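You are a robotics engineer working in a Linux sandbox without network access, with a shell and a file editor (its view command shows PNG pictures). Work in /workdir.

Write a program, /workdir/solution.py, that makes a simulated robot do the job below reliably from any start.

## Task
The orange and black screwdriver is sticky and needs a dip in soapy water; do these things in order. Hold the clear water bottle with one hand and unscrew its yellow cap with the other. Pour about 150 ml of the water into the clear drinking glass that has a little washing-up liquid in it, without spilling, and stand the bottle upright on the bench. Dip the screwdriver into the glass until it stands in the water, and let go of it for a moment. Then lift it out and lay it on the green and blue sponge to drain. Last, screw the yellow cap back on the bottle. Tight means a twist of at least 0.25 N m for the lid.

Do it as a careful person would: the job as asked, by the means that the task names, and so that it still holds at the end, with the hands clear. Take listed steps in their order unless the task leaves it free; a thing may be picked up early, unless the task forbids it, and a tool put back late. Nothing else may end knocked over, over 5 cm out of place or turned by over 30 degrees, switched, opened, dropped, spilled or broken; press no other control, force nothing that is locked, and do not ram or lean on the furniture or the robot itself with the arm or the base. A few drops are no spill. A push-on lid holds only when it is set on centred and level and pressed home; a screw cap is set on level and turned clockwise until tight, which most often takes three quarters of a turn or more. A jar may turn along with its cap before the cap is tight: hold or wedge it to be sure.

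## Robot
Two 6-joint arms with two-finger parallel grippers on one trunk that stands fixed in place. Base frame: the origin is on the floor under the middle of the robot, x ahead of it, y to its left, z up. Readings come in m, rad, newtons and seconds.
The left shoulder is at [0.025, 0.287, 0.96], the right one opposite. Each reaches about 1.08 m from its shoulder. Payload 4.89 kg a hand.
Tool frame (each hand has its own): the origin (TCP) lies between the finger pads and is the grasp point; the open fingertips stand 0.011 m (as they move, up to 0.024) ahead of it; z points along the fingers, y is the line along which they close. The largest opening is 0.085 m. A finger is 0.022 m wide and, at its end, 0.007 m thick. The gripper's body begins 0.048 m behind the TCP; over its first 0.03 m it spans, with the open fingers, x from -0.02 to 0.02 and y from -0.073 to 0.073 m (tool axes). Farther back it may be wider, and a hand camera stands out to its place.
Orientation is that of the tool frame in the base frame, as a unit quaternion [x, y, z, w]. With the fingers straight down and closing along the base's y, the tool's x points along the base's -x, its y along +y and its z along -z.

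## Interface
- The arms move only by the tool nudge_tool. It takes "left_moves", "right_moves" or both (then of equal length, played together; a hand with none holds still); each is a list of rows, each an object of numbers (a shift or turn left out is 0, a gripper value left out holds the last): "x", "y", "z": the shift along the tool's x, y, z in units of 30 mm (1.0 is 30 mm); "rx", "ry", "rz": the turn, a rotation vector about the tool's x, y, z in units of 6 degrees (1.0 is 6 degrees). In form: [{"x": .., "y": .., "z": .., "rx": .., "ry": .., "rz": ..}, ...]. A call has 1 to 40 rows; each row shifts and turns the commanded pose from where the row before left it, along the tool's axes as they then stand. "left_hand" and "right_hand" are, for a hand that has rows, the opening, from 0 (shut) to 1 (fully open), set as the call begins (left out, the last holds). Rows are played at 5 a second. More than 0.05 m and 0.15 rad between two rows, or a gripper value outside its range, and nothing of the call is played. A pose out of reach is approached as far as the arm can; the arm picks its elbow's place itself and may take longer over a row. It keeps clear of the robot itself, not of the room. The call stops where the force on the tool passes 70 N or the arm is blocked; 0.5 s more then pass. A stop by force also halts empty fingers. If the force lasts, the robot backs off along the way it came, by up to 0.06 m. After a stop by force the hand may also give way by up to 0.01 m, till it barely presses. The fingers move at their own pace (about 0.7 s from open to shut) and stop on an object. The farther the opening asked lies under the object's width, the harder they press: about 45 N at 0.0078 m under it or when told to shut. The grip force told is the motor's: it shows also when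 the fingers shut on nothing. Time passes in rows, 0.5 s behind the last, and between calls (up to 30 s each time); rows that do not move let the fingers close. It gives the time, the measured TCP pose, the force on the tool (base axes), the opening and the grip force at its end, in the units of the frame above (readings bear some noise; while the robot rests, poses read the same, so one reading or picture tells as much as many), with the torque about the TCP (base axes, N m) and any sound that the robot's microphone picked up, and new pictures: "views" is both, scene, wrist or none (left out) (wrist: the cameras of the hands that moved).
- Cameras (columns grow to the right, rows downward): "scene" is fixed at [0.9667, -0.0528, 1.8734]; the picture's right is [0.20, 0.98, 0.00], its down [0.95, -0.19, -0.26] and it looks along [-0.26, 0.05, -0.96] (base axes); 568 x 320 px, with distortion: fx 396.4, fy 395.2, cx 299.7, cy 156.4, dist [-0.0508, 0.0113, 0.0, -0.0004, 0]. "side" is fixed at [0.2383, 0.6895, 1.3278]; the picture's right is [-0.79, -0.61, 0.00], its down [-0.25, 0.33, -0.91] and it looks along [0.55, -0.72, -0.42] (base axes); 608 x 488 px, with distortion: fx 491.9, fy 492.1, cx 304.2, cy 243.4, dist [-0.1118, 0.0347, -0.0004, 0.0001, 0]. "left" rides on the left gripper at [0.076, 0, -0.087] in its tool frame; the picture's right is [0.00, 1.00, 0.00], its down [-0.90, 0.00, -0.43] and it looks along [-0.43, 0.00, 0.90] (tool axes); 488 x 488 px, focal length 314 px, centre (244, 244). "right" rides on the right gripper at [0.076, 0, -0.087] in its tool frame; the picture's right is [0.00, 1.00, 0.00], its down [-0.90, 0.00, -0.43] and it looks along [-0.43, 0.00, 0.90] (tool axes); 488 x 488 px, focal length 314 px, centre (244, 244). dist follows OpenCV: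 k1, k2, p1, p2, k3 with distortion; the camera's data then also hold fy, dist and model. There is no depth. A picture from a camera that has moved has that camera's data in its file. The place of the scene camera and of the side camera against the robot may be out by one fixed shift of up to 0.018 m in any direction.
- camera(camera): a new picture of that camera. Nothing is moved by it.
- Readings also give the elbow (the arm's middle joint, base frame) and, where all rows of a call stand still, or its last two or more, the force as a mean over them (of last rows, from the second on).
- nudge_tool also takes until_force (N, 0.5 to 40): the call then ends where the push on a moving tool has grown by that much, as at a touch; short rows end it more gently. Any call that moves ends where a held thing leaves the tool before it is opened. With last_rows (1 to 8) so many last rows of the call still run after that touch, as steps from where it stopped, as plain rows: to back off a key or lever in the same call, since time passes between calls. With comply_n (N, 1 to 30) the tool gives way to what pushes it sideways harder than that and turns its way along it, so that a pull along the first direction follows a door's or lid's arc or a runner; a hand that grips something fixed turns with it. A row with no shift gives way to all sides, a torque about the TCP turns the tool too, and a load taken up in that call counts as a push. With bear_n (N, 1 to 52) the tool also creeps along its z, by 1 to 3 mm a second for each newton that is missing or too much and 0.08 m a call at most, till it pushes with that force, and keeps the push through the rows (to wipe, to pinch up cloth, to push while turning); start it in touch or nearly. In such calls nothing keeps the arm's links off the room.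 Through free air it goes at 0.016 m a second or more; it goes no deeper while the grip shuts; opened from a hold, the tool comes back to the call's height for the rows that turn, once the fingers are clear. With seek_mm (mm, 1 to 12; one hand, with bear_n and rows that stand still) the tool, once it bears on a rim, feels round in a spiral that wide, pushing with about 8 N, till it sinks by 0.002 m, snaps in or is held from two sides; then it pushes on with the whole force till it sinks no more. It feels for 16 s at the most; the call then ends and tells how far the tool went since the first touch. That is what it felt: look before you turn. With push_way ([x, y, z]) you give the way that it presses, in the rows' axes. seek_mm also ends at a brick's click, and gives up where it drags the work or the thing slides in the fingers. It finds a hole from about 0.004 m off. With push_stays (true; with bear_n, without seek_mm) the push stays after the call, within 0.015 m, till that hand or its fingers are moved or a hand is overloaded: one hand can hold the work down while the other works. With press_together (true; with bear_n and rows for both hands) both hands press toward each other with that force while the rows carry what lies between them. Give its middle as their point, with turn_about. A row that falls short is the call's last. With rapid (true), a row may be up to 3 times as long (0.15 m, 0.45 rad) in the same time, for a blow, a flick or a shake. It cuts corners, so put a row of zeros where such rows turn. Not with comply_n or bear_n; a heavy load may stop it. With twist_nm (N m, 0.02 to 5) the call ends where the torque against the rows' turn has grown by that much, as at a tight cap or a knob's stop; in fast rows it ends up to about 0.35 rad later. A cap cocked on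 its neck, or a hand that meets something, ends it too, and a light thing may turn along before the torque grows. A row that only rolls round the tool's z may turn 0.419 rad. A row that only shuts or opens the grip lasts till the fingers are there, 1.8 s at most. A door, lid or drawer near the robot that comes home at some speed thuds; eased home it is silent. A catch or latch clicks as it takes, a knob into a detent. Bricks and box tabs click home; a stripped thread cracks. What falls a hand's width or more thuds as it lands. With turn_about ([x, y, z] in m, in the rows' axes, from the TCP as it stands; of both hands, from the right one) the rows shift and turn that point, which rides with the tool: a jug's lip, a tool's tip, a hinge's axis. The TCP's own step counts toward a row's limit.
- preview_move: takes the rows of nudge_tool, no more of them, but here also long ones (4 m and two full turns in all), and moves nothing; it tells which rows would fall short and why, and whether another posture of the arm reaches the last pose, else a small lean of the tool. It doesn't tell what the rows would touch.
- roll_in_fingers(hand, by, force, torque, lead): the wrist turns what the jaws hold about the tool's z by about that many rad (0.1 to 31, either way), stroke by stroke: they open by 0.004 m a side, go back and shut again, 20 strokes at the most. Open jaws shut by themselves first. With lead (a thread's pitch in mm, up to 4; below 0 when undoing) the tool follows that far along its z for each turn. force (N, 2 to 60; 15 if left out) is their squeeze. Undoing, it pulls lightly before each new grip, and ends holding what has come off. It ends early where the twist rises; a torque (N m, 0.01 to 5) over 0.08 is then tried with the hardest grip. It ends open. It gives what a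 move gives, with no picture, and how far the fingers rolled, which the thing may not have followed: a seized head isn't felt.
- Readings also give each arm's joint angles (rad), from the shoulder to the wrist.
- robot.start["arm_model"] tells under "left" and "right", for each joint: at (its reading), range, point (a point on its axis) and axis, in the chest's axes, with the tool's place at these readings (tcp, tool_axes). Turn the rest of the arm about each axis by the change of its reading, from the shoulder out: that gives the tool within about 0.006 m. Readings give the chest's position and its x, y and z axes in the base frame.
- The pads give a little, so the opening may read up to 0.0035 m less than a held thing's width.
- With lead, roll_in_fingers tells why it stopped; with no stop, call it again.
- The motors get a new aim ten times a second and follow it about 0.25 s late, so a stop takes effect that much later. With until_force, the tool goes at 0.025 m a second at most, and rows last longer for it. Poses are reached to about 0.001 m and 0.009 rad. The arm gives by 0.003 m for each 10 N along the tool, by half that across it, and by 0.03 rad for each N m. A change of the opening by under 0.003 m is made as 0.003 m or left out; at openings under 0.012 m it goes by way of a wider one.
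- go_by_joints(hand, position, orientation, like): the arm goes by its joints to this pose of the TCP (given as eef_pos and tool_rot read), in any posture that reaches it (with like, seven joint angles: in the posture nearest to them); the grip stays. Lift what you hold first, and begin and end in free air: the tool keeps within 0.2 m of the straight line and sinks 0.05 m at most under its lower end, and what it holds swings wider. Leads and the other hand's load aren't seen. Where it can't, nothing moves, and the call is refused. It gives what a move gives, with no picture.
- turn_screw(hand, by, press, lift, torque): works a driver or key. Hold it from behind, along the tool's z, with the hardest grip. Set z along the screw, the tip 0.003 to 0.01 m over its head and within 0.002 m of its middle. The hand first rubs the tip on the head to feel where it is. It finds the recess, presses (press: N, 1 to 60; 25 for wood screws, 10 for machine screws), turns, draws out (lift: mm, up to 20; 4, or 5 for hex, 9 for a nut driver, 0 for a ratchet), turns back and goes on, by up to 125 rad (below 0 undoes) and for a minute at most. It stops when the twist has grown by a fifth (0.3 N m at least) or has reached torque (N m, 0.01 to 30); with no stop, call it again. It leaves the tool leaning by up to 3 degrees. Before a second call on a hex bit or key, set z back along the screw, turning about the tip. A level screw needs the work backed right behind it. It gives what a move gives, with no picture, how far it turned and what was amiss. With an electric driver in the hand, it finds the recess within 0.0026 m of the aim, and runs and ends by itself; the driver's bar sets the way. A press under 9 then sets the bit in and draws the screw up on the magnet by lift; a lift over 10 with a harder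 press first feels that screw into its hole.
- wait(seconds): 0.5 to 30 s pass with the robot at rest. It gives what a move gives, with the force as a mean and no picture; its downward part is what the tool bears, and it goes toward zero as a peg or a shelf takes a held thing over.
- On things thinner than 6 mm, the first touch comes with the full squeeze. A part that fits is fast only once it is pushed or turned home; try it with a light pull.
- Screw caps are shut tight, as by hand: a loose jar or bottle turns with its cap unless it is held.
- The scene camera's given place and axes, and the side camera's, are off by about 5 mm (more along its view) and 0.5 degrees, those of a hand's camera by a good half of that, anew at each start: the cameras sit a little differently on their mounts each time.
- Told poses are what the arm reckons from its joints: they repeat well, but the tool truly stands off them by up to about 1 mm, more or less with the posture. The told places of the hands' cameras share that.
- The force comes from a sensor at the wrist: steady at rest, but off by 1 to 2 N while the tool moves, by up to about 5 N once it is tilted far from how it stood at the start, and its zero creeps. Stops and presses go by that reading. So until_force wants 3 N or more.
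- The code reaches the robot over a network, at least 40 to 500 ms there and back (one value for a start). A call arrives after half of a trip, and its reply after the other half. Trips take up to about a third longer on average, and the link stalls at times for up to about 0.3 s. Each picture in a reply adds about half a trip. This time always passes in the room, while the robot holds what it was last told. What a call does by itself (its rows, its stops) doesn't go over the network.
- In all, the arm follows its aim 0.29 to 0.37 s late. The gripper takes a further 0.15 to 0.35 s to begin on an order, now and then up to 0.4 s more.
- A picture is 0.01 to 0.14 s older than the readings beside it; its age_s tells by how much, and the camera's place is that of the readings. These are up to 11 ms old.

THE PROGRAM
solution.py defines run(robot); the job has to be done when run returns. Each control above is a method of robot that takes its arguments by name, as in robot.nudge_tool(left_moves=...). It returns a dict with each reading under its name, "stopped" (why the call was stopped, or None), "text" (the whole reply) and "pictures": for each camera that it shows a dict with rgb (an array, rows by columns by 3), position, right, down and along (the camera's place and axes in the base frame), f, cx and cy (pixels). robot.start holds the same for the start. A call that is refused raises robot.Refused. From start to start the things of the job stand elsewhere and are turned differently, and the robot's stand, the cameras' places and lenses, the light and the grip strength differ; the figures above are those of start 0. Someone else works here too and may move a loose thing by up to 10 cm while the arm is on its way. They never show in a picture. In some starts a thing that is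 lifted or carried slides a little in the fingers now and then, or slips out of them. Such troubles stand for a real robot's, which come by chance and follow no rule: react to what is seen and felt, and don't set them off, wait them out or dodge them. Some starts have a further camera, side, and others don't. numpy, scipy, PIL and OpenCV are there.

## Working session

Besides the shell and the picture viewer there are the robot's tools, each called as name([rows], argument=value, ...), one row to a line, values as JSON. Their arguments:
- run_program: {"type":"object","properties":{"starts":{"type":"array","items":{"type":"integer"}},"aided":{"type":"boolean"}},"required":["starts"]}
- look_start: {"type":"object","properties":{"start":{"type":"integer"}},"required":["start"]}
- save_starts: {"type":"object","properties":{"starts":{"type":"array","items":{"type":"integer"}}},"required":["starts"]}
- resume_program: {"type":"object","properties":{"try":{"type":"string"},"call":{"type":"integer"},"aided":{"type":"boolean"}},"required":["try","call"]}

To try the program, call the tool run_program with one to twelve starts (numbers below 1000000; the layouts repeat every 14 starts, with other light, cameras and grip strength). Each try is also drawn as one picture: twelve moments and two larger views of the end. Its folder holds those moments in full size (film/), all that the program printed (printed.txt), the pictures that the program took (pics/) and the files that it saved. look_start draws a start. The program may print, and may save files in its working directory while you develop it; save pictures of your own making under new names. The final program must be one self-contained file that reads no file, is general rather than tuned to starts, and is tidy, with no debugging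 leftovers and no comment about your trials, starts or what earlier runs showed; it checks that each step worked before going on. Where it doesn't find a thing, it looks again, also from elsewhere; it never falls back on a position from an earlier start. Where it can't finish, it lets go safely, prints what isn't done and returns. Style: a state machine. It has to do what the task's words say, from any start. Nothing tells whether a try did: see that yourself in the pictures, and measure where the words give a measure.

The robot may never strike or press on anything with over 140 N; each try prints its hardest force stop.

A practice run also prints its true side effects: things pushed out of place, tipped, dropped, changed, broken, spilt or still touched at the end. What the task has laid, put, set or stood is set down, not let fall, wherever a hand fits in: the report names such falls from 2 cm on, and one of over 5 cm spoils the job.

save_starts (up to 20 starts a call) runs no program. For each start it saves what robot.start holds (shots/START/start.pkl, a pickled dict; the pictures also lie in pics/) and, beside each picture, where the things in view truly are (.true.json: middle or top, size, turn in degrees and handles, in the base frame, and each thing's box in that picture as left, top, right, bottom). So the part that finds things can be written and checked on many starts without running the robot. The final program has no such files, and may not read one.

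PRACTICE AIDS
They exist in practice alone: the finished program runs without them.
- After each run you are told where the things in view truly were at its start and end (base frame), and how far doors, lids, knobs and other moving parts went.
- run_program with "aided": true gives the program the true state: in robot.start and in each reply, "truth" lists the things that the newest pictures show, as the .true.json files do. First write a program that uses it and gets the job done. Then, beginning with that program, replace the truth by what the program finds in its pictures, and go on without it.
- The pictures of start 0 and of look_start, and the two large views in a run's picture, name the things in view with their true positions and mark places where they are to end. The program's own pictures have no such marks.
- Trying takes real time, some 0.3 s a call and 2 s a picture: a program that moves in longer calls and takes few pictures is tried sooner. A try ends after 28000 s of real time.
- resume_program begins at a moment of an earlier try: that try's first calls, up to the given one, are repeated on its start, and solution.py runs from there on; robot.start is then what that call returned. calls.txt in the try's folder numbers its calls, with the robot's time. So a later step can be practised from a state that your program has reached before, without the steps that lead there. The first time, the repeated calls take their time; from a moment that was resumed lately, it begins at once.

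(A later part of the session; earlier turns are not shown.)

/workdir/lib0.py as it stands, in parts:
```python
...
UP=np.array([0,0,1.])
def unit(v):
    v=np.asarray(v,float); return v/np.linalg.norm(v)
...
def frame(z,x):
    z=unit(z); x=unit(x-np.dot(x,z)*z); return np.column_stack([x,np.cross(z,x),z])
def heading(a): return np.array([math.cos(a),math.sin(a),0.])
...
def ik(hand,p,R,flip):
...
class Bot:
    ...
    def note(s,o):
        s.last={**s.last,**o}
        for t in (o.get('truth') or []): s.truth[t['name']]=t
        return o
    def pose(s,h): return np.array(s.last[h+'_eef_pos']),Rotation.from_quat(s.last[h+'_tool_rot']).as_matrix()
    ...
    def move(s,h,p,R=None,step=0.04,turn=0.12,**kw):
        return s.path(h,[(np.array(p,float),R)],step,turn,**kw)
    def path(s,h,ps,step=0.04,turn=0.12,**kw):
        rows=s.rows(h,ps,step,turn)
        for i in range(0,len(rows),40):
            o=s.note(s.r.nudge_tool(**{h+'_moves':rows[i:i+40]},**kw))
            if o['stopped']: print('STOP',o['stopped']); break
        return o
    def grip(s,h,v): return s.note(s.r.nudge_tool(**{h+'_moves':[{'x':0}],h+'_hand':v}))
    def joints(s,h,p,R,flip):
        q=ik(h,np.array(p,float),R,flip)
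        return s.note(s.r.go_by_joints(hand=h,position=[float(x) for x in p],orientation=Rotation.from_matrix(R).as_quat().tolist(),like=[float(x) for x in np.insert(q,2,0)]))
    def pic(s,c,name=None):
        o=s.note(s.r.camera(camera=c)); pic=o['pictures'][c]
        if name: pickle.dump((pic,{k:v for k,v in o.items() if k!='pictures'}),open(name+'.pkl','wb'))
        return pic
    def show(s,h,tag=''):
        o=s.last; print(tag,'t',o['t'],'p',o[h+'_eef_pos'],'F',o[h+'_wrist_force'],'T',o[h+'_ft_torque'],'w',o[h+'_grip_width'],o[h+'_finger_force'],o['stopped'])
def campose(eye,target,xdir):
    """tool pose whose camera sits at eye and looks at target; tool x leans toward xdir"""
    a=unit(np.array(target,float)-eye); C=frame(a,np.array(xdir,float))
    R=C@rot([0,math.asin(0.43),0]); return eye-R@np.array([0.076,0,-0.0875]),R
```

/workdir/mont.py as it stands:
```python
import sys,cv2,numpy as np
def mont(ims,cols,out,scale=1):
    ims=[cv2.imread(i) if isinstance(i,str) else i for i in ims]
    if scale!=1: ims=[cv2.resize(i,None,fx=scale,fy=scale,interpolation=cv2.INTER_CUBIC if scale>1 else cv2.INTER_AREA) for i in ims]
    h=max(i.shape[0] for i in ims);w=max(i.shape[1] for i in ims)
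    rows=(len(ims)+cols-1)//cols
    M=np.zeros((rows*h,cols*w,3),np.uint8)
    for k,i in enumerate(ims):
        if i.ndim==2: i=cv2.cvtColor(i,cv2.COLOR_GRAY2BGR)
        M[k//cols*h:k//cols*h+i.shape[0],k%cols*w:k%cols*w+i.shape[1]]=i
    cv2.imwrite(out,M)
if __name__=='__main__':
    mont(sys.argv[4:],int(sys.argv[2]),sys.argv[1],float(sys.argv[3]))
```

View /workdir/v/a.png

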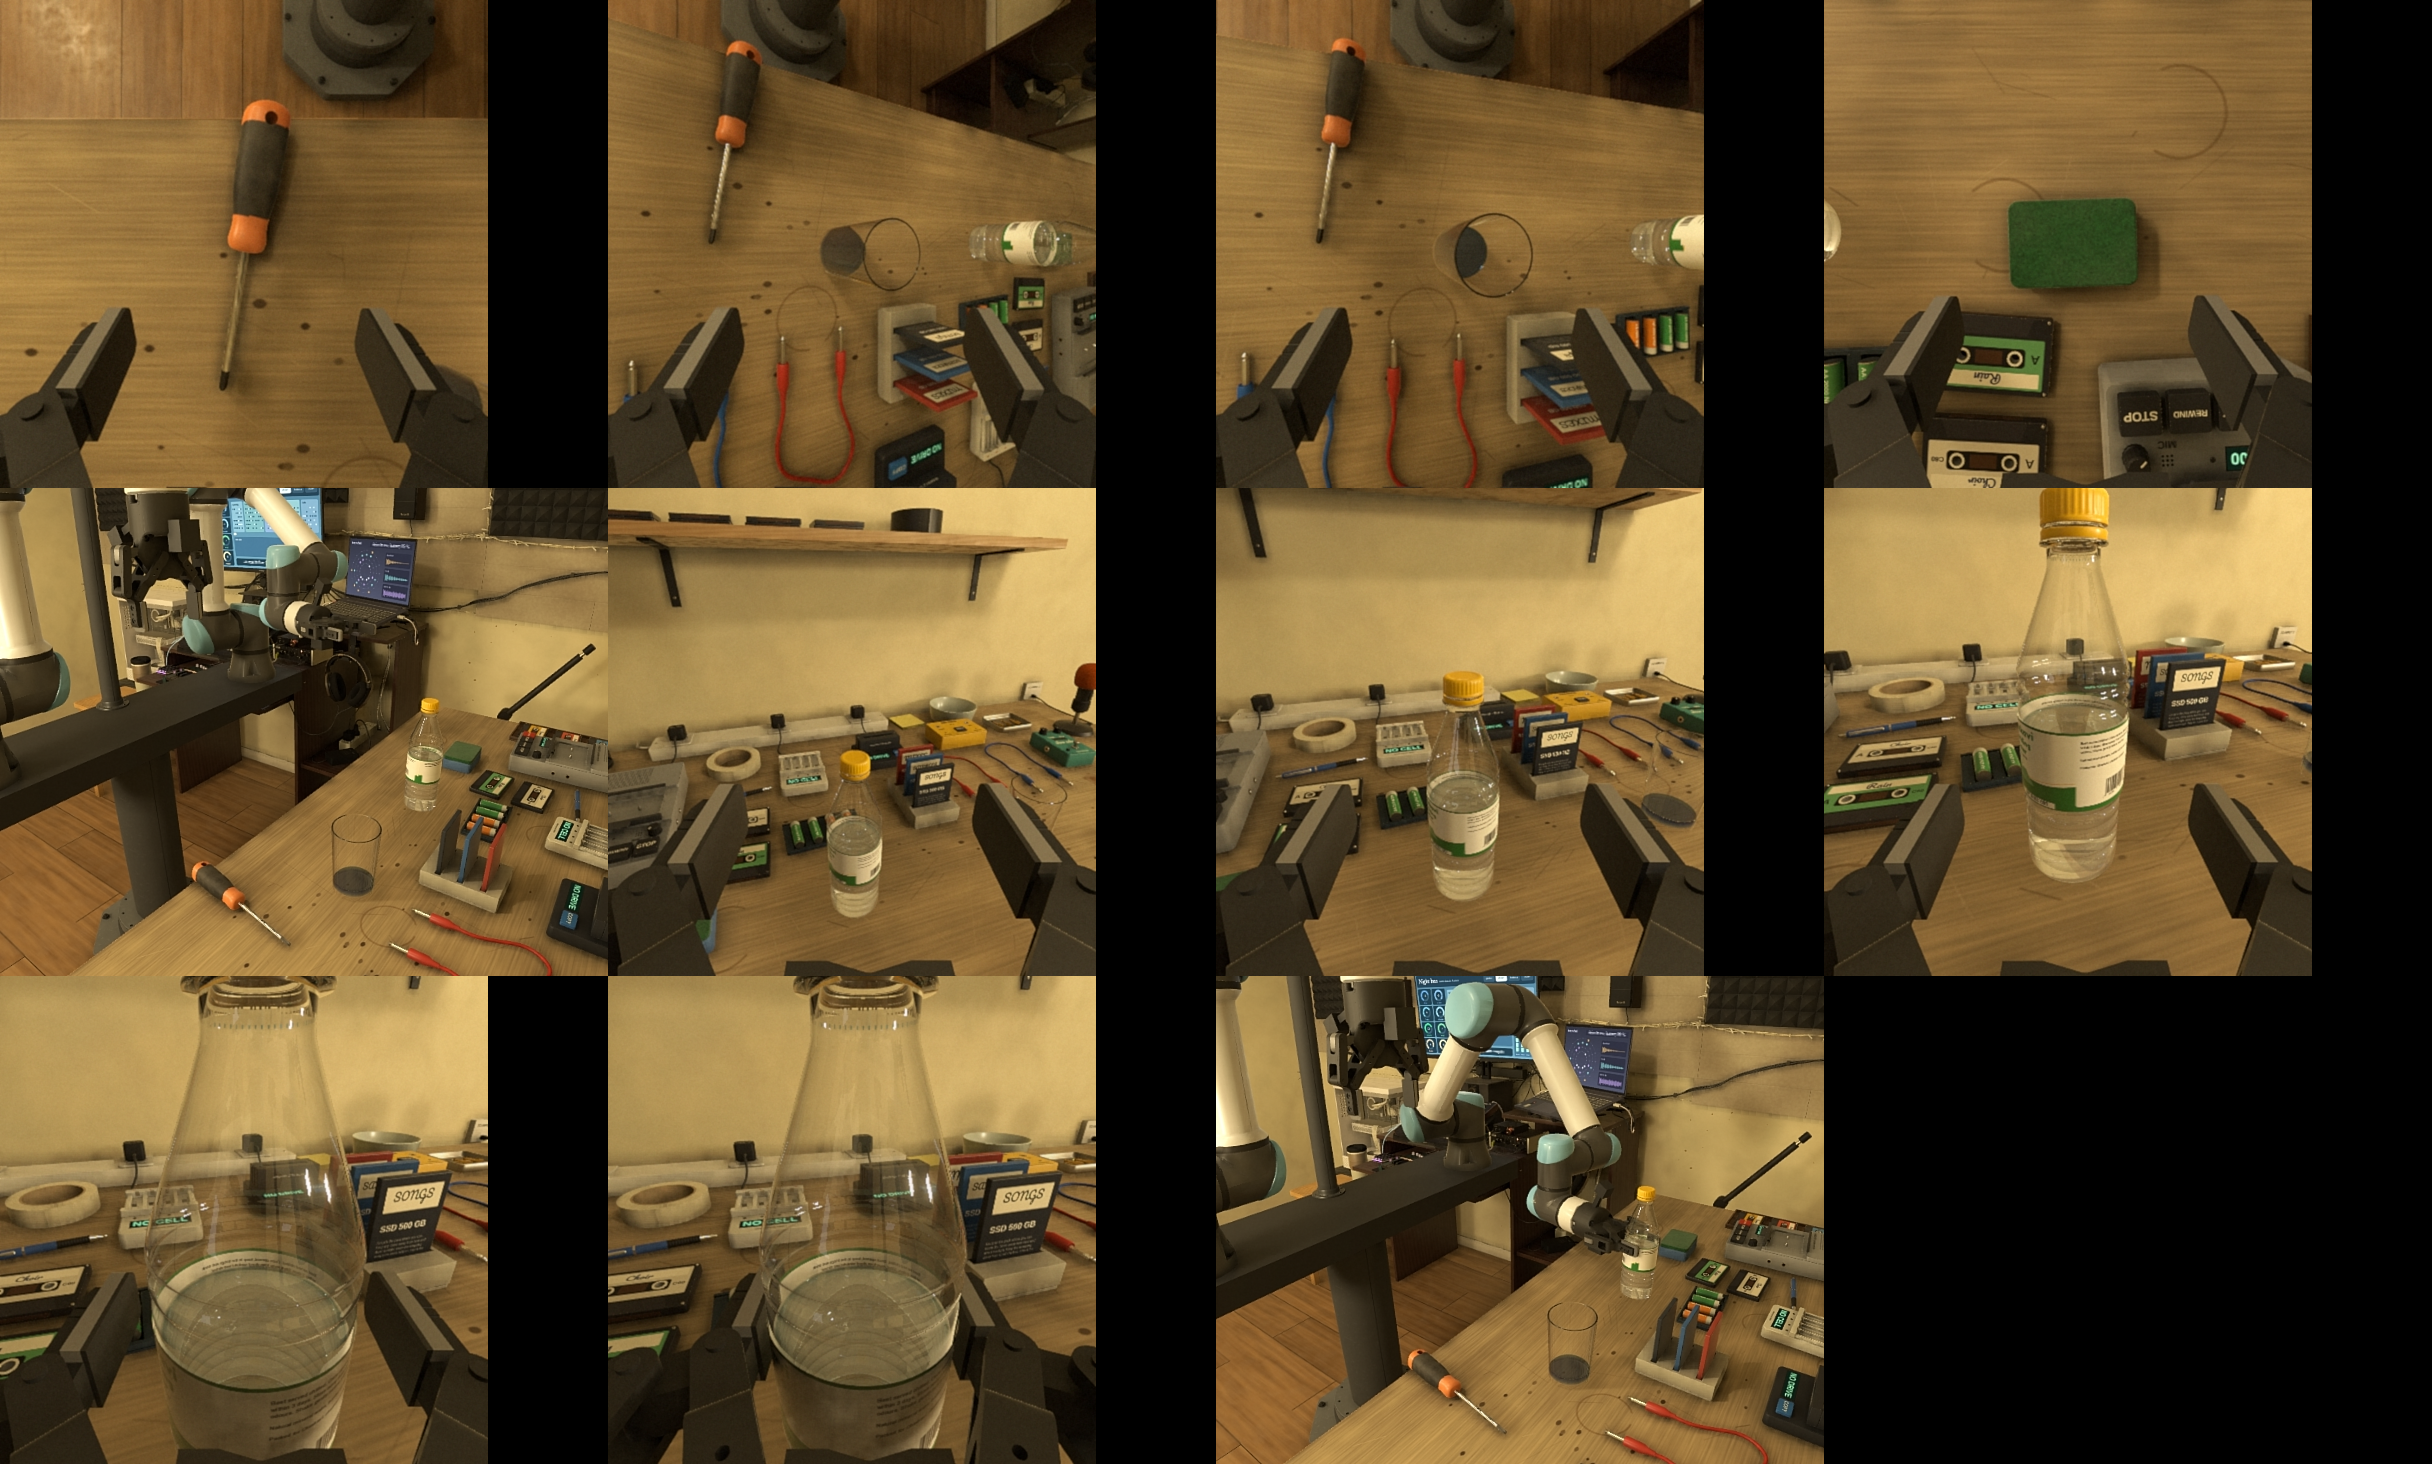

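```bash
cd /workdir; cat >> lib0.py <<'E'
def project(pic,P):
    P=np.asarray(P,float)-pic['position']; z=P@pic['along']; x=P@pic['right']/z; y=P@pic['down']/z
    if 'dist' in pic:
        k1,k2,p1,p2,k3=pic['dist']; r=x*x+y*y; g=1+r*(k1+r*(k2+r*k3))
        x,y=x*g+2*p1*x*y+p2*(r+2*x*x),y*g+p1*(r+2*y*y)+2*p2*x*y
    return np.stack([pic['cx']+pic['f']*x,pic['cy']+pic.get('fy',pic['f'])*y],-1)
def rectify(pic,o,u,v,nu,nv,res):
    a,b=np.meshgrid(np.arange(nu)*res,np.arange(nv)*res)
    m=project(pic,np.array(o)+a[...,None]*u+b[...,None]*v).astype(np.float32)-0.5
    return cv2.remap(pic['rgb'],m[...,0],m[...,1],cv2.INTER_CUBIC)
def loadpic(path):
    import json
    d=json.load(open(path.replace('.png','.json'))); d={k:(np.array(v) if isinstance(v,list) else v) for k,v in d.items()}
    d['rgb']=cv2.imread(path)[...,::-1].copy(); return d
def grid(im,res,step=0.01):
    im=im[...,::-1].copy(); n=step/res
    for k in range(int(im.shape[0]/n)+1):
        cv2.line(im,(0,int(k*n)),(12,int(k*n)),(255,255,0)); cv2.putText(im,str(k),(13,int(k*n)+4),0,0.4,(255,255,0))
    for k in range(int(im.shape[1]/n)+1):
        cv2.line(im,(int(k*n),0),(int(k*n),12),(255,255,0)); cv2.putText(im,str(k),(int(k*n)-4,24),0,0.4,(255,255,0))
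    return im
E
cat > solution.py <<'E'
import sys,os; sys.path.insert(0,'/workdir')
from lib0 import *
def run(robot):
    b=Bot(robot)
    p,R=b.pose('left'); W=np.array([0.68,0.0,0.855])
    b.path('left',[(p+[0,0,0.015],R),(W+[0,0,0.015],R)],step=0.02)
    b.move('left',W-[0,0,0.003],R,step=0.005,until_force=3); b.show('left')
    D=frame(-UP,np.array([-1.,0,0]))
    Rr=frame(-UP,heading(math.radians(225)))
    b.move('right',[0.68,0,1.04],Rr,right_hand=0.6); b.pic('right'); print(b.truth['lid'],b.truth['water bottle'])
    C=np.array(b.truth['lid']['centre'])
    b.move('right',[C[0],C[1],0.977],Rr,step=0.01); b.pic('right'); b.show('right'); 
    b.grip('right',0); b.show('right');b.show('left'); b.pic('right'); b.pic('left')
    o=b.note(robot.roll_in_fingers(hand='right',by=-14,force=40,torque=1.5,lead=-3)); print(o['text'].split('left_eef_pos')[0],o['text'].split('chest axes')[1][:600]); b.show('right'); b.show('left')
    print([k for k in o if not k.startswith(('left','right'))])
    b.pic('right'); b.pic('left')
    p,R=b.pose('right'); b.move('right',p+[0,0,0.03],step=0.005,until_force=8); b.show('right'); b.pic('right'); print(b.truth['lid'],b.truth['water bottle'])
    b.pic('side')
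E
python3 - <<'E'
from lib0 import *
from mont import mont
r=0.00025
p=loadpic('runs/003_start9/pics/021_left.png'); a=unit([1,-0.3,0]); u=np.cross(a,UP)
B=np.array([0.779,0.077,0.97])
i1=grid(rectify(p,B-0.05*u,u,-UP,400,920,r),r)
p=loadpic('runs/003_start9/pics/002_right.png'); d=heading(math.radians(-9)); u=np.cross(UP,d)
i2=grid(rectify(p,np.array([0.68,-0.339,0.765])-0.11*d-0.03*u,u,d,240,920,r),r)
p=loadpic('runs/003_start9/pics/007_right.png')
i3=grid(rectify(p,np.array([0.79-0.05,-0.205-0.05,0.86]),np.array([0,1,0]),np.array([1,0,0]),400,400,r),r)
p=loadpic('runs/003_start9/pics/005_right.png')
i4=grid(rectify(p,np.array([0.79-0.05,-0.205-0.05,0.756]),np.array([0,1,0]),np.array([1,0,0]),400,400,r),r)
cv2.imwrite('v/a.png',np.hstack([i1,i2,np.vstack([i3,i4,np.zeros((120,400,3),np.uint8)])]))
E
```

```text
(no output)
```

View /workdir/v/a.png

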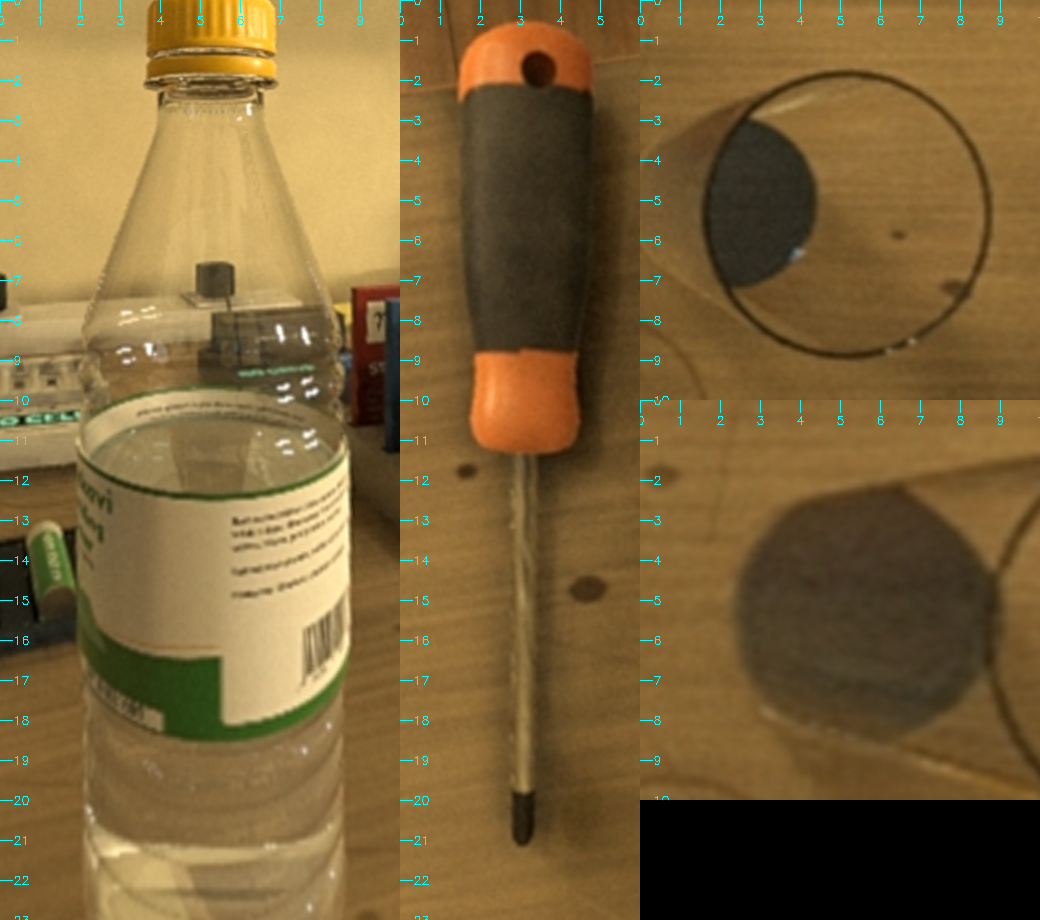

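resume_program(try="003_start9", call=39, aided=true)

```text
start 9: the program ran to its end; ended at 118 s after 15 calls; force stops 0; side effects: water is still touched; water/cap is still touched; picture: runs/004_start9/film.png
truly, at the start (base frame, m): water bottle middle [0.779, 0.077, 0.856], turned -174.0 degrees; drinking glass middle [0.79, -0.205, 0.805], turned -164.0 degrees; repair bench top top [0.96, -0.07, 0.75], turned 0.0 degrees; cross screwdriver middle [0.68, -0.339, 0.765], turned -9.0 degrees; sponge middle [0.79, 0.298, 0.766]; lid middle [0.779, 0.077, 0.96], turned -174.0 degrees
truly, at the end (base frame, m): water bottle middle [0.68, -0.001, 0.857], turned -175.0 degrees; drinking glass middle [0.79, -0.205, 0.805], turned -164.0 degrees; repair bench top top [0.96, -0.07, 0.75], turned 0.0 degrees; cross screwdriver middle [0.68, -0.339, 0.765], turned -9.0 degrees; sponge middle [0.79, 0.298, 0.766]; lid middle [0.68, -0.001, 0.998], turned 136.0 degrees; solid state drive middle [0.896, -0.1, 0.804], turned -90.0 degrees; rechargeable battery middle [0.912, 0.045, 0.76], turned -88.0 degrees; rechargeable battery middle [0.911, 0.075, 0.76], turned -88.0 degrees; battery tray middle [0.91, 0.09, 0.754], turned -88.0 degrees; rechargeable battery middle [0.91, 0.105, 0.76], turned -88.0 degrees; solid state drive middle [0.931, -0.1, 0.804], turned -90.0 degrees; rechargeable battery middle [0.909, 0.135, 0.76], turned -88.0 degrees; drive rack middle [0.93, -0.1, 0.764], turned -90.0 degrees; solid state drive middle [0.966, -0.1, 0.804], turned -90.0 degrees; cassette middle [0.88, 0.23, 0.754], turned -94.0 degrees
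truly, parts that move: echo time knob turns from 0 (shut) to 270 (open) degrees: 0 at the start, 0 to 0 on the way, 0 at the end; tape stop key slides from 0 (shut) to 4 (open) mm: -0 at the start, -0 to -0 on the way, -0 at the end; tape rewind key slides from 0 (shut) to 4 (open) mm: -0 at the start, -0 to -0 on the way, -0 at the end; tape volume knob turns from 0 (shut) to 270 (open) degrees: 0 at the start, 0 to 0 on the way, 0 at the end; tape play key slides from 0 (shut) to 4 (open) mm: -0 at the start, -0 to -0 on the way, -0 at the end; tape record key slides from 0 (shut) to 4 (open) mm: -0 at the start, -0 to -0 on the way, -0 at the end; tape recorder lid turns from 0 (shut) to 100 (open) degrees: -0 at the start, -0 to -0 on the way, -0 at the end
STOP stopped in row 4 (left hand): the force on the tool changed by as much as was asked; the commanded pose now lies on the row's line, as far along as the tool got
 t 81.1 p [0.6804, -0.0004, 0.8553] F [0.9, 0.4, -2.5] T [0.08, 0.18, -0.1] w 0.0592 42.3 stopped in row 4 (left hand): the force on the tool changed by as much as was asked; the commanded pose now lies on the row's line, as far along as the tool got
{'name': 'lid', 'centre': [0.68, -0.001, 0.96], 'size': [0.032, 0.032, 0.013], 'yaw': -174.0, 'tilt': 0, 'foot_top_z': [0.954, 0.967]} {'name': 'water bottle', 'centre': [0.681, -0.001, 0.857], 'size': [0.064, 0.064, 0.213], 'yaw': -174.0, 'tilt': 0, 'foot_top_z': [0.75, 0.963]}
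 t 86.8 p [0.6796, -0.0018, 0.978] F [0.4, 0.4, 0.4] T [-0.04, 0.05, 0.01] w 0.0512 0.1 None
 t 89.8 p [0.6797, -0.0013, 0.9773] F [-0.2, -0.1, 0.2] T [0.05, -0.01, 0.0] w 0.0316 45.5 None
 t 89.8 p [0.6805, -0.0005, 0.8554] F [1.6, 0.1, -0.6] T [0.07, 0.13, -0.06] w 0.0592 42.4 None
t: 114.2
 : [[1.0, 0.0, 0.0], [0.0, 1.0, 0.0], [0.0, 0.0, 1.0]]
fingers rolled: -5.411
strokes: 3
stopped: it has come off its thread and is still held
 t 114.2 p [0.6806, -0.0003, 0.9853] F [-0.3, 0.4, -0.4] T [-0.04, -0.04, 0.01] w 0.0316 45.1 it has come off its thread and is still held
 t 114.2 p [0.6801, -0.0005, 0.8553] F [0.9, 0.2, -1.2] T [0.05, 0.24, -0.09] w 0.0592 41.9 it has come off its thread and is still held
['stopped', 'text', 't', 'chest position', 'chest axes', 'fingers rolled', 'strokes', 'truth', 'pictures']
 t 117.4 p [0.6805, -0.0006, 1.0158] F [-0.1, -0.1, -0.5] T [0.03, 0.0, 0.0] w 0.0316 45.4 None
{'name': 'lid', 'centre': [0.68, -0.001, 0.998], 'size': [0.032, 0.032, 0.013], 'yaw': 136.0, 'tilt': 0, 'foot_top_z': [0.992, 1.005]} {'name': 'water bottle', 'centre': [0.68, -0.001, 0.857], 'size': [0.064, 0.064, 0.213], 'yaw': -175.0, 'tilt': 0, 'foot_top_z': [0.75, 0.963]}
```

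```bash
cd /workdir; tail -2 runs/004_start9/calls.txt; cat > solution.py <<'E'
import sys,os; sys.path.insert(0,'/workdir')
from lib0 import *
PROF=np.array([[0,0.026],[0.008,0.032],[0.136,0.032],[0.19,0.013],[0.193,0.017],[0.2,0.017],[0.203,0.014],[0.213,0.0135]])
def run(robot):
    b=Bot(robot); G=np.array([0.79,-0.205,0.75])
    def weigh(tag,n=6):
        F=[];T=[]
        for i in range(n):
            o=b.note(robot.wait(seconds=0.5)); F.append(o['left_wrist_force']);T.append(o['left_ft_torque'])
        F=np.array(F);T=np.array(T); z=b.pose('left')[1][:,2]
        Ts=T+np.cross(0.14*z,F)
        print(tag,'t',o['t'],'F',F.mean(0).round(2),'Fz',F[:,2],'Ts',Ts.mean(0).round(3),Ts.std(0).round(3), o['text'].split('chest axes')[1][60:200])
    p,R=b.pose('right')
    b.path('right',[(p+[0,0,0.05],R),(np.array([0.62,-0.35,1.07]),R),campose(G+[-0.03,-0.2,0.2],G+[0,0,0.07],[-0.7,-0.7,0])])
    b.pic('right')
    p,R=b.pose('left'); a=R[:,2].copy(); a[2]=0; a=unit(a); d=np.cross(a,UP); R=frame(a,UP)
    b.move('left',p+[0,0,0.03],R,step=0.01); weigh('up',12)
    hs=np.linspace(0,0.213,100); rs=np.interp(hs,*PROF.T)
    def pose(deg):
        t=math.radians(deg); ax=d*math.sin(t)+UP*math.cos(t); dn=d*math.cos(t)-UP*math.sin(t)
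        off=-0.008-0.06*max(0,(55-deg)/55)
        P=(hs-0.213)[:,None]*ax+(rs-0.012)[:,None]*dn; u=P@d+off
        z=max(0.02-P[:,2].min(),0.125)
        m=u>-0.043
        if m.any(): z=max(z,0.12-P[m,2].min())
        lip=G+off*d+z*UP
        return lip-0.012*dn-0.108*ax,frame(a,ax)
    b.path('left',[pose(k) for k in range(0,66,5)],step=0.03,turn=0.09); weigh(65); b.pic('right'); b.pic('left')
    for k in (70,73,75,77,79,80,81,82,83,84,85):
        b.move('left',*pose(k),turn=0.02); b.pic('right'); weigh(k)
    b.pic('left'); b.pic('right')
    b.path('left',[pose(k) for k in (80,75,70,65)],step=0.03,turn=0.09); weigh(65,12)
    b.path('left',[pose(k) for k in range(60,-1,-5)]+[(p+[0,0,0.03],R)],step=0.03,turn=0.09); weigh('up',12)
    b.pic('right'); print(b.truth['drinking glass'],b.truth['water bottle'])
    b.pic('scene')
E
```

```text
53 117.7 s camera
54 118.2 s camera
```

resume_program(try="004_start9", call=54, aided=true)

```text
start 9: the program ran to its end; ended at 303 s after 142 calls; force stops 0; side effects: water is still touched; water/cap is still touched; picture: runs/005_start9/film.png
truly, at the start (base frame, m): water bottle middle [0.779, 0.077, 0.856], turned -174.0 degrees; drinking glass middle [0.79, -0.205, 0.805], turned -164.0 degrees; repair bench top top [0.96, -0.07, 0.75], turned 0.0 degrees; cross screwdriver middle [0.68, -0.339, 0.765], turned -9.0 degrees; sponge middle [0.79, 0.298, 0.766]; lid middle [0.779, 0.077, 0.96], turned -174.0 degrees
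truly, at the end (base frame, m): water bottle middle [0.681, -0.001, 0.887], turned -175.0 degrees; drinking glass middle [0.79, -0.205, 0.805], turned -164.0 degrees; repair bench top top [0.96, -0.07, 0.75], turned 0.0 degrees; cross screwdriver middle [0.68, -0.339, 0.765], turned -9.0 degrees; sponge middle [0.79, 0.298, 0.766]; lid middle [0.63, -0.294, 1.052], turned 135.0 degrees; solid state drive middle [0.896, -0.1, 0.804], turned -90.0 degrees; rechargeable battery middle [0.912, 0.045, 0.76], turned -88.0 degrees; rechargeable battery middle [0.911, 0.075, 0.76], turned -88.0 degrees; battery tray middle [0.91, 0.09, 0.754], turned -88.0 degrees; solid state drive middle [0.931, -0.1, 0.804], turned -90.0 degrees; rechargeable battery middle [0.91, 0.105, 0.76], turned -88.0 degrees; rechargeable battery middle [0.909, 0.135, 0.76], turned -88.0 degrees; drive rack middle [0.93, -0.1, 0.764], turned -90.0 degrees; solid state drive middle [0.966, -0.1, 0.804], turned -90.0 degrees; cassette middle [0.88, 0.23, 0.754], turned -94.0 degrees
up t 139.4 F [ 1.47  0.67 -2.48] Fz [-2.3 -2.4 -2.4 -2.5 -2.6 -2.6 -2.5 -2.6 -2.7 -2.5 -2.4 -2.3] Ts [ 0.163  0.501 -0.018] [0.005 0.005 0.006] 
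65 t 152.6 F [ 1.13  0.02 -3.  ] Fz [-3.1 -2.9 -3.  -3.  -3.  -3. ] Ts [ 0.063  0.541 -0.009] [0.004 0.007 0.004] 
70 t 163.9 F [ 1.22 -0.08 -2.28] Fz [-2.4 -2.2 -2.3 -2.3 -2.3 -2.2] Ts [ 0.065  0.543 -0.019] [0.006 0.004 0.002] 
73 t 173.9 F [ 1.12 -0.18 -3.15] Fz [-3.  -3.3 -3.1 -3.2 -3.1 -3.2] Ts [ 0.06   0.542 -0.011] [0.005 0.004 0.007] 
75 t 184.1 F [ 1.22  0.12 -2.52] Fz [-2.7 -2.6 -2.6 -2.3 -2.5 -2.4] Ts [ 0.06   0.526 -0.002] [0.004 0.008 0.005] 
77 t 193.9 F [ 1.02 -0.07 -2.15] Fz [-2.2 -2.2 -2.3 -2.  -2.1 -2.1] Ts [ 0.088  0.534 -0.   ] [0.003 0.004 0.007] 
79 t 203.8 F [ 1.87 -0.1  -2.83] Fz [-2.9 -2.7 -2.9 -3.  -2.8 -2.7] Ts [ 0.077  0.557 -0.015] [0.002 0.006 0.008] 
80 t 213.4 F [ 0.92  0.1  -2.95] Fz [-3.1 -2.9 -2.8 -3.1 -2.9 -2.9] Ts [ 0.087  0.524 -0.011] [0.005 0.005 0.006] 
81 t 223.2 F [ 0.92  0.1  -2.43] Fz [-2.6 -2.3 -2.3 -2.4 -2.4 -2.6] Ts [ 0.089  0.54  -0.002] [0.005 0.006 0.007] 
82 t 232.9 F [ 1.05 -0.12 -2.55] Fz [-2.4 -2.6 -2.6 -2.6 -2.6 -2.5] Ts [ 0.089  0.539 -0.001] [0.004 0.003 0.01 ] 
83 t 242.8 F [ 1.35  0.23 -2.03] Fz [-2.  -2.2 -2.1 -1.9 -2.  -2. ] Ts [ 0.099  0.541 -0.001] [0.007 0.009 0.006] 
84 t 252.7 F [ 1.08 -0.52 -2.28] Fz [-2.4 -2.3 -2.4 -2.  -2.3 -2.3] Ts [ 0.1    0.518 -0.002] [0.005 0.007 0.006] 
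85 t 262.3 F [ 0.82 -0.27 -2.22] Fz [-2.2 -2.3 -2.2 -2.2 -2.1 -2.3] Ts [ 0.094  0.504 -0.023] [0.005 0.003 0.005] 
65 t 280.8 F [ 1.64  0.23 -1.52] Fz [-1.6 -1.5 -1.5 -1.5 -1.6 -1.5 -1.4 -1.8 -1.4 -1.6 -1.5 -1.3] Ts [0.057 0.507 0.012] [0.005 0.006 0.005] 
up t 301.7 F [ 1.15 -0.32 -1.46] Fz [-1.6 -1.3 -1.6 -1.3 -1.6 -1.3 -1.3 -1.4 -1.5 -1.4 -1.7 -1.5] Ts [0.191 0.453 0.004] [0.004 0.004 0.006] 
{'name': 'drinking glass', 'centre': [0.79, -0.205, 0.805], 'size': [0.072, 0.07, 0.11], 'yaw': -164.0, 'tilt': 0, 'foot_top_z': [0.75, 0.86]} {'name': 'water bottle', 'centre': [0.681, -0.001, 0.887], 'size': [0.064, 0.064, 0.213], 'yaw': -175.0, 'tilt': 0, 'foot_top_z': [0.78, 0.994]}
```

```bash
cd /workdir; python3 - <<'E'
import glob,cv2
from mont import mont
fs=sorted(f for f in glob.glob('runs/005_start9/pics/*_right.png') if int(f.split('/')[-1][:3])>54)
print([f[-13:-10] for f in fs])
ims=[cv2.imread(f)[120:360,140:420] for f in fs]
mont(ims[1:],5,'v/a.png',1.4)
print(sorted(glob.glob('runs/005_start9/pics/*_left.png')))
E
```

```text
['075', '100', '103', '112', '121', '130', '139', '148', '157', '166', '174', '183', '192', '200', '230']
['runs/005_start9/pics/101_left.png', 'runs/005_start9/pics/199_left.png']
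```

View /workdir/v/a.png

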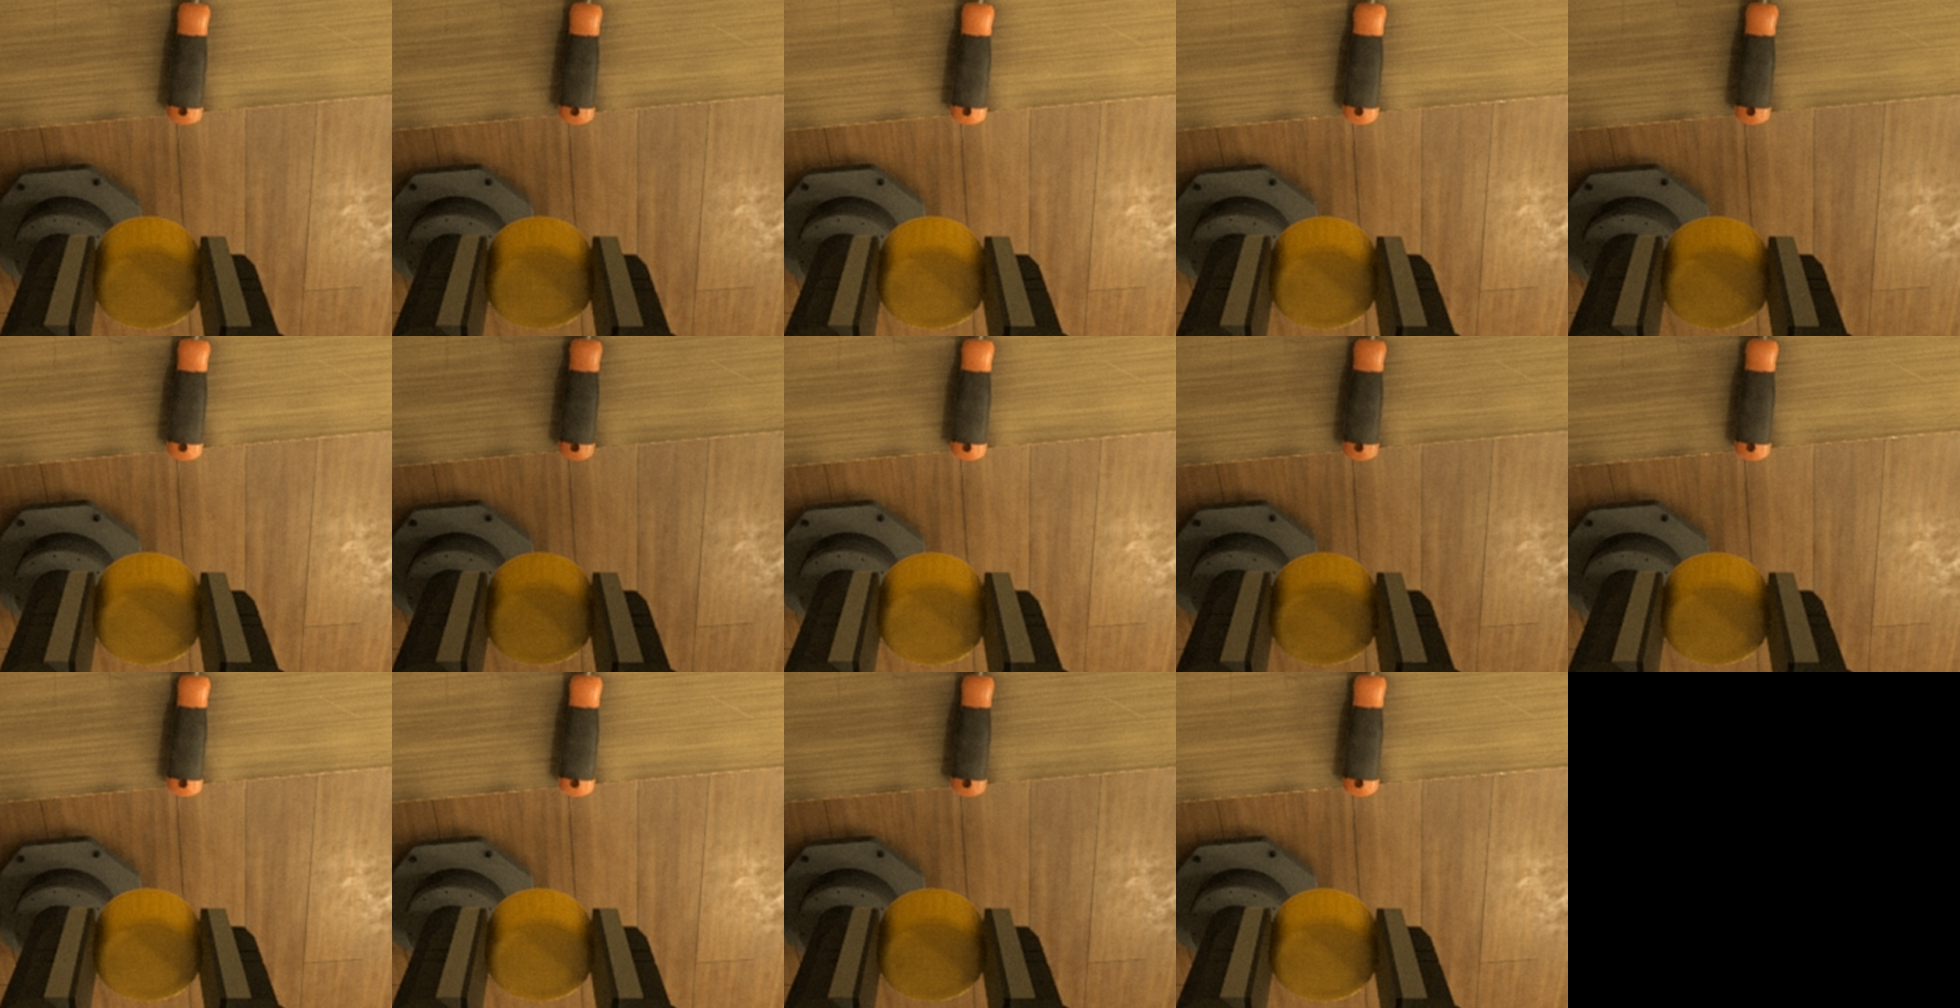

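```bash
cd /workdir; sed -n 54,78p runs/005_start9/calls.txt | tr '\n' ';'; cat runs/005_start9/pics/075_right.json; python3 - <<'E'
from lib0 import *
G=np.array([0.79,-0.205,0.75])
p,R=campose(G+[-0.03,-0.2,0.2],G+[0,0,0.07],[-0.7,-0.7,0]); print(p,R,ik('right',p,R,False))
E
python3 mont.py v/a.png 3 1 runs/005_start9/pics/101_left.png runs/005_start9/pics/199_left.png runs/005_start9/pics/230_right.png runs/005_start9/pics/231_scene.png $(ls runs/005_start9/film/*.png | sed -n '9p;11p')
```

```text
54 118.2 s camera;55 121.3 s nudge_tool;56 121.6 s camera;57 123.5 s nudge_tool;58 124.9 s wait;59 126.2 s wait;60 127.5 s wait;61 128.9 s wait;62 130.2 s wait;63 131.5 s wait;64 132.8 s wait;65 134.1 s wait;66 135.4 s wait;67 136.8 s wait;68 138.1 s wait;69 139.4 s wait;70 144.6 s nudge_tool;71 145.9 s wait;72 147.2 s wait;73 148.6 s wait;74 150.0 s wait;75 151.3 s wait;76 152.6 s wait;77 152.9 s camera;78 153.4 s camera;{"position": [0.7038, -0.3012, 1.1578], "right": [-0.0932, -0.9956, 0.0047], "down": [-0.9021, 0.0865, 0.4227], "along": [-0.4212, 0.0352, -0.9063], "f": 313.5, "cx": 244.0, "cy": 244.0, "age_s": 0.042}[ 0.8001 -0.306   0.905 ] [[-0.817  -0.5192 -0.2509]
 [-0.5347  0.5192  0.6668]
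 [-0.2159  0.6789 -0.7018]] [-0.2269  0.8776  0.9716  1.3371  0.9357 -1.0664]
```

View /workdir/v/a.png

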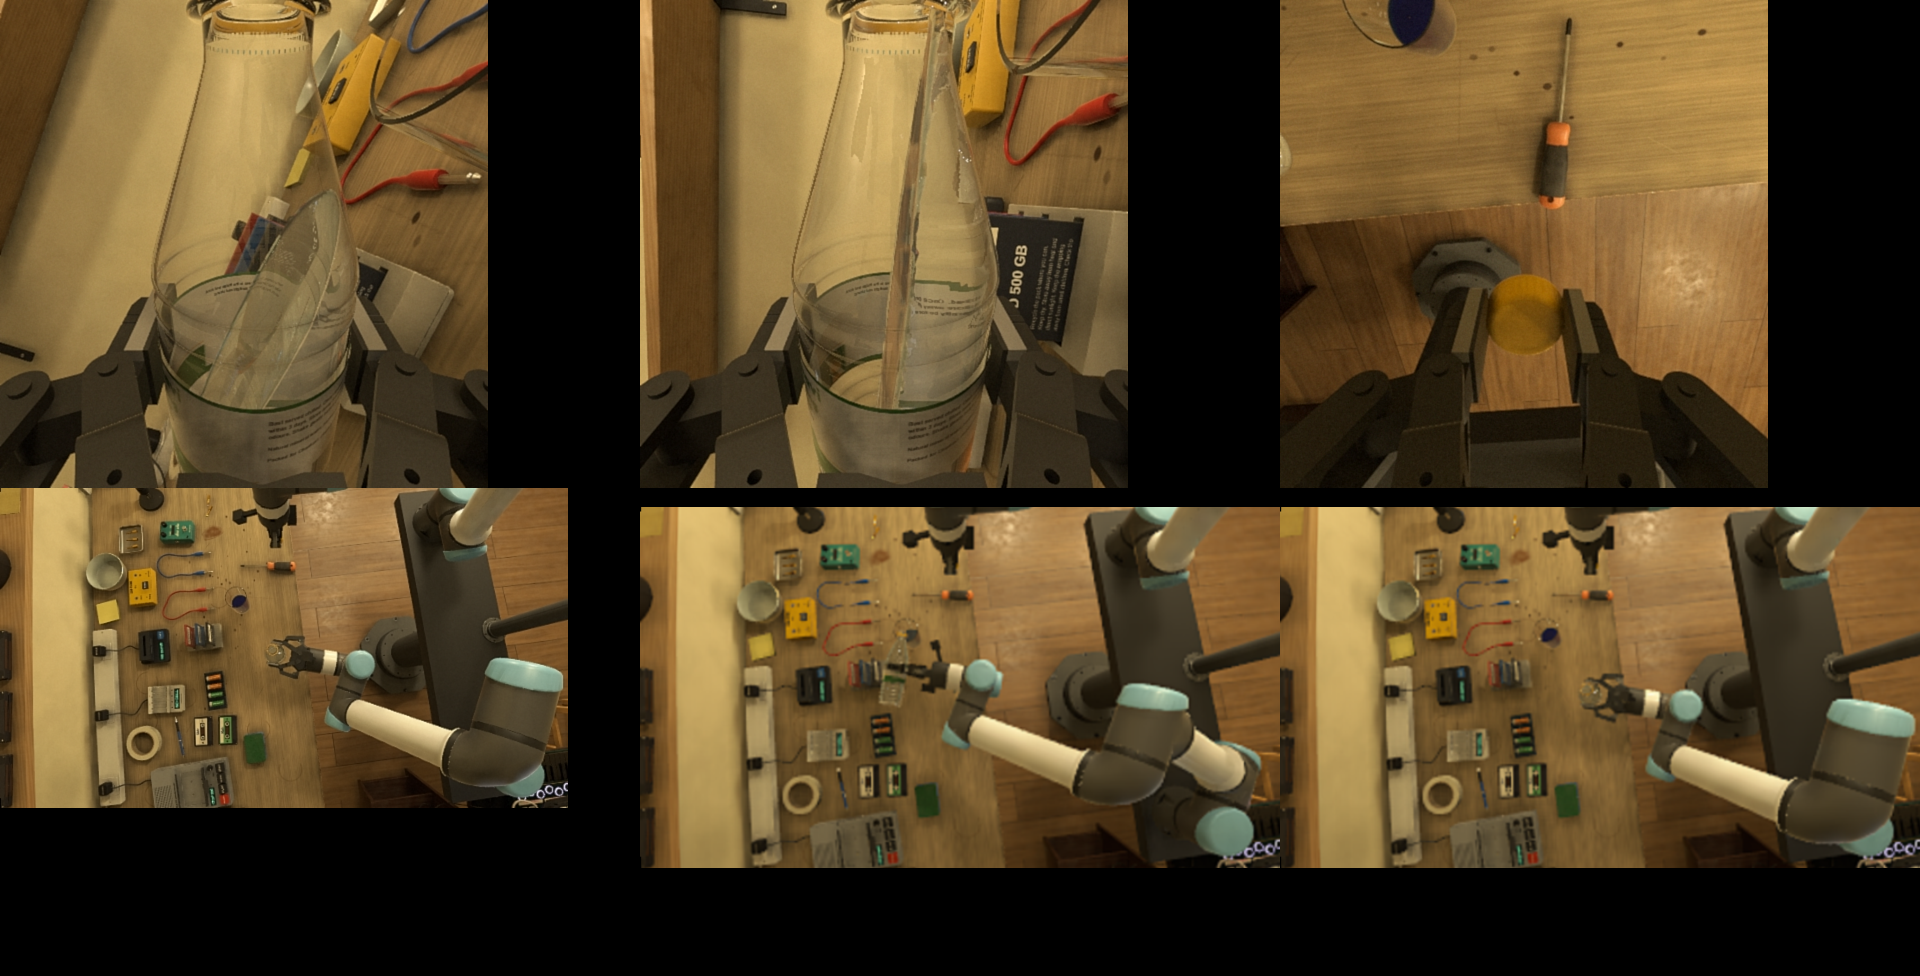

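```bash
cd /workdir; head -2 runs/005_start9/printed.txt | cut -c1-400; python3 - <<'E'
s=open('solution.py').read()
s=s.replace("(np.array([0.62,-0.35,1.07]),R),campose(G+[-0.03,-0.2,0.2],G+[0,0,0.07],[-0.7,-0.7,0])])","(np.array([0.62,-0.35,1.07]),frame(-UP,heading(math.radians(260)))),(np.array([0.66,-0.35,1.0]),frame(np.array([0.3,0.3,-1]),heading(math.radians(225)))),campose(G+[-0.14,-0.15,0.15],G+[0,0,0.09],[0,0,-1])])")
s=s.replace("b.pic('right'); weigh(k)","b.pic('right'); print(k,b.last['t'],math.degrees(math.acos(b.pose('left')[1][2,0]))); b.note(robot.wait(seconds=3)); b.pic('right')")
s=s.replace("(70,73,75,77,79,80,81,82,83,84,85)","(72,75,78,80,82,84,86,87)").replace("; weigh(65); b.pic('right'); b.pic('left')","; b.pic('right')").replace("weigh('up',12)","pass").replace("; weigh(65,12)","")
s=s.replace("    b.pic('scene')","""    b.pic('left')
    b.move('right',*campose(G+[-0.14,-0.15,0.09],G+[0,0,0.09],[0,0,-1])); b.pic('right')
    b.move('right',*campose(G+[-0.12,-0.12,0.22],G+[0,0,0.09],[0,0,-1])); b.pic('right')
    b.move('right',*campose(G+[-0.06,-0.06,0.27],G+[0,0,0.09],[-1,-1,0])); b.pic('right')
""")
open('solution.py','w').write(s)
from lib0 import *
G=np.array([0.79,-0.205,0.75])
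for e in ([-0.14,-0.15,0.15],[-0.14,-0.15,0.09]):
  p,R=campose(G+e,G+[0,0,0.09],[0,0,-1]); print(p,R[:,2],ik('right',p,R,False))
E
```

```text
up t 139.4 F [ 1.47  0.67 -2.48] Fz [-2.3 -2.4 -2.4 -2.5 -2.6 -2.6 -2.5 -2.6 -2.7 -2.5 -2.4 -2.3] Ts [ 0.163  0.501 -0.018] [0.005 0.005 0.006] 
65 t 152.6 F [ 1.13  0.02 -3.  ] Fz [-3.1 -2.9 -3.  -3.  -3.  -3. ] Ts [ 0.063  0.541 -0.009] [0.004 0.007 0.004] 
[ 0.7291 -0.2703  0.8984] [ 0.5089  0.5453 -0.6661] [-0.2153  0.5252  1.9906  3.035   0.8745 -0.843 ]
[ 0.7262 -0.2734  0.871 ] [ 0.616  0.66  -0.43 ] [-0.2873  0.7429  2.0355  3.5323  0.6308 -0.7103]
```

```bash
cd /workdir; python3 - <<'E'
s=open('solution.py').read()
s=s.replace("    p,R=b.pose('right')\n","""    p,R=b.pose('right'); print(b.last['right_joint angles'])
    o=b.path('right',[(p+[0,0,0.05],R),(np.array([0.62,-0.35,1.07]),R),campose(G+[-0.03,-0.2,0.2],G+[0,0,0.07],[-0.7,-0.7,0])])
    print('\\n'.join(l for l in o['text'].split('\\n') if not l.startswith('left')))
    p,R=b.pose('right')
""",1)
open('solution.py','w').write(s)
E
```

```text
(no output)
```

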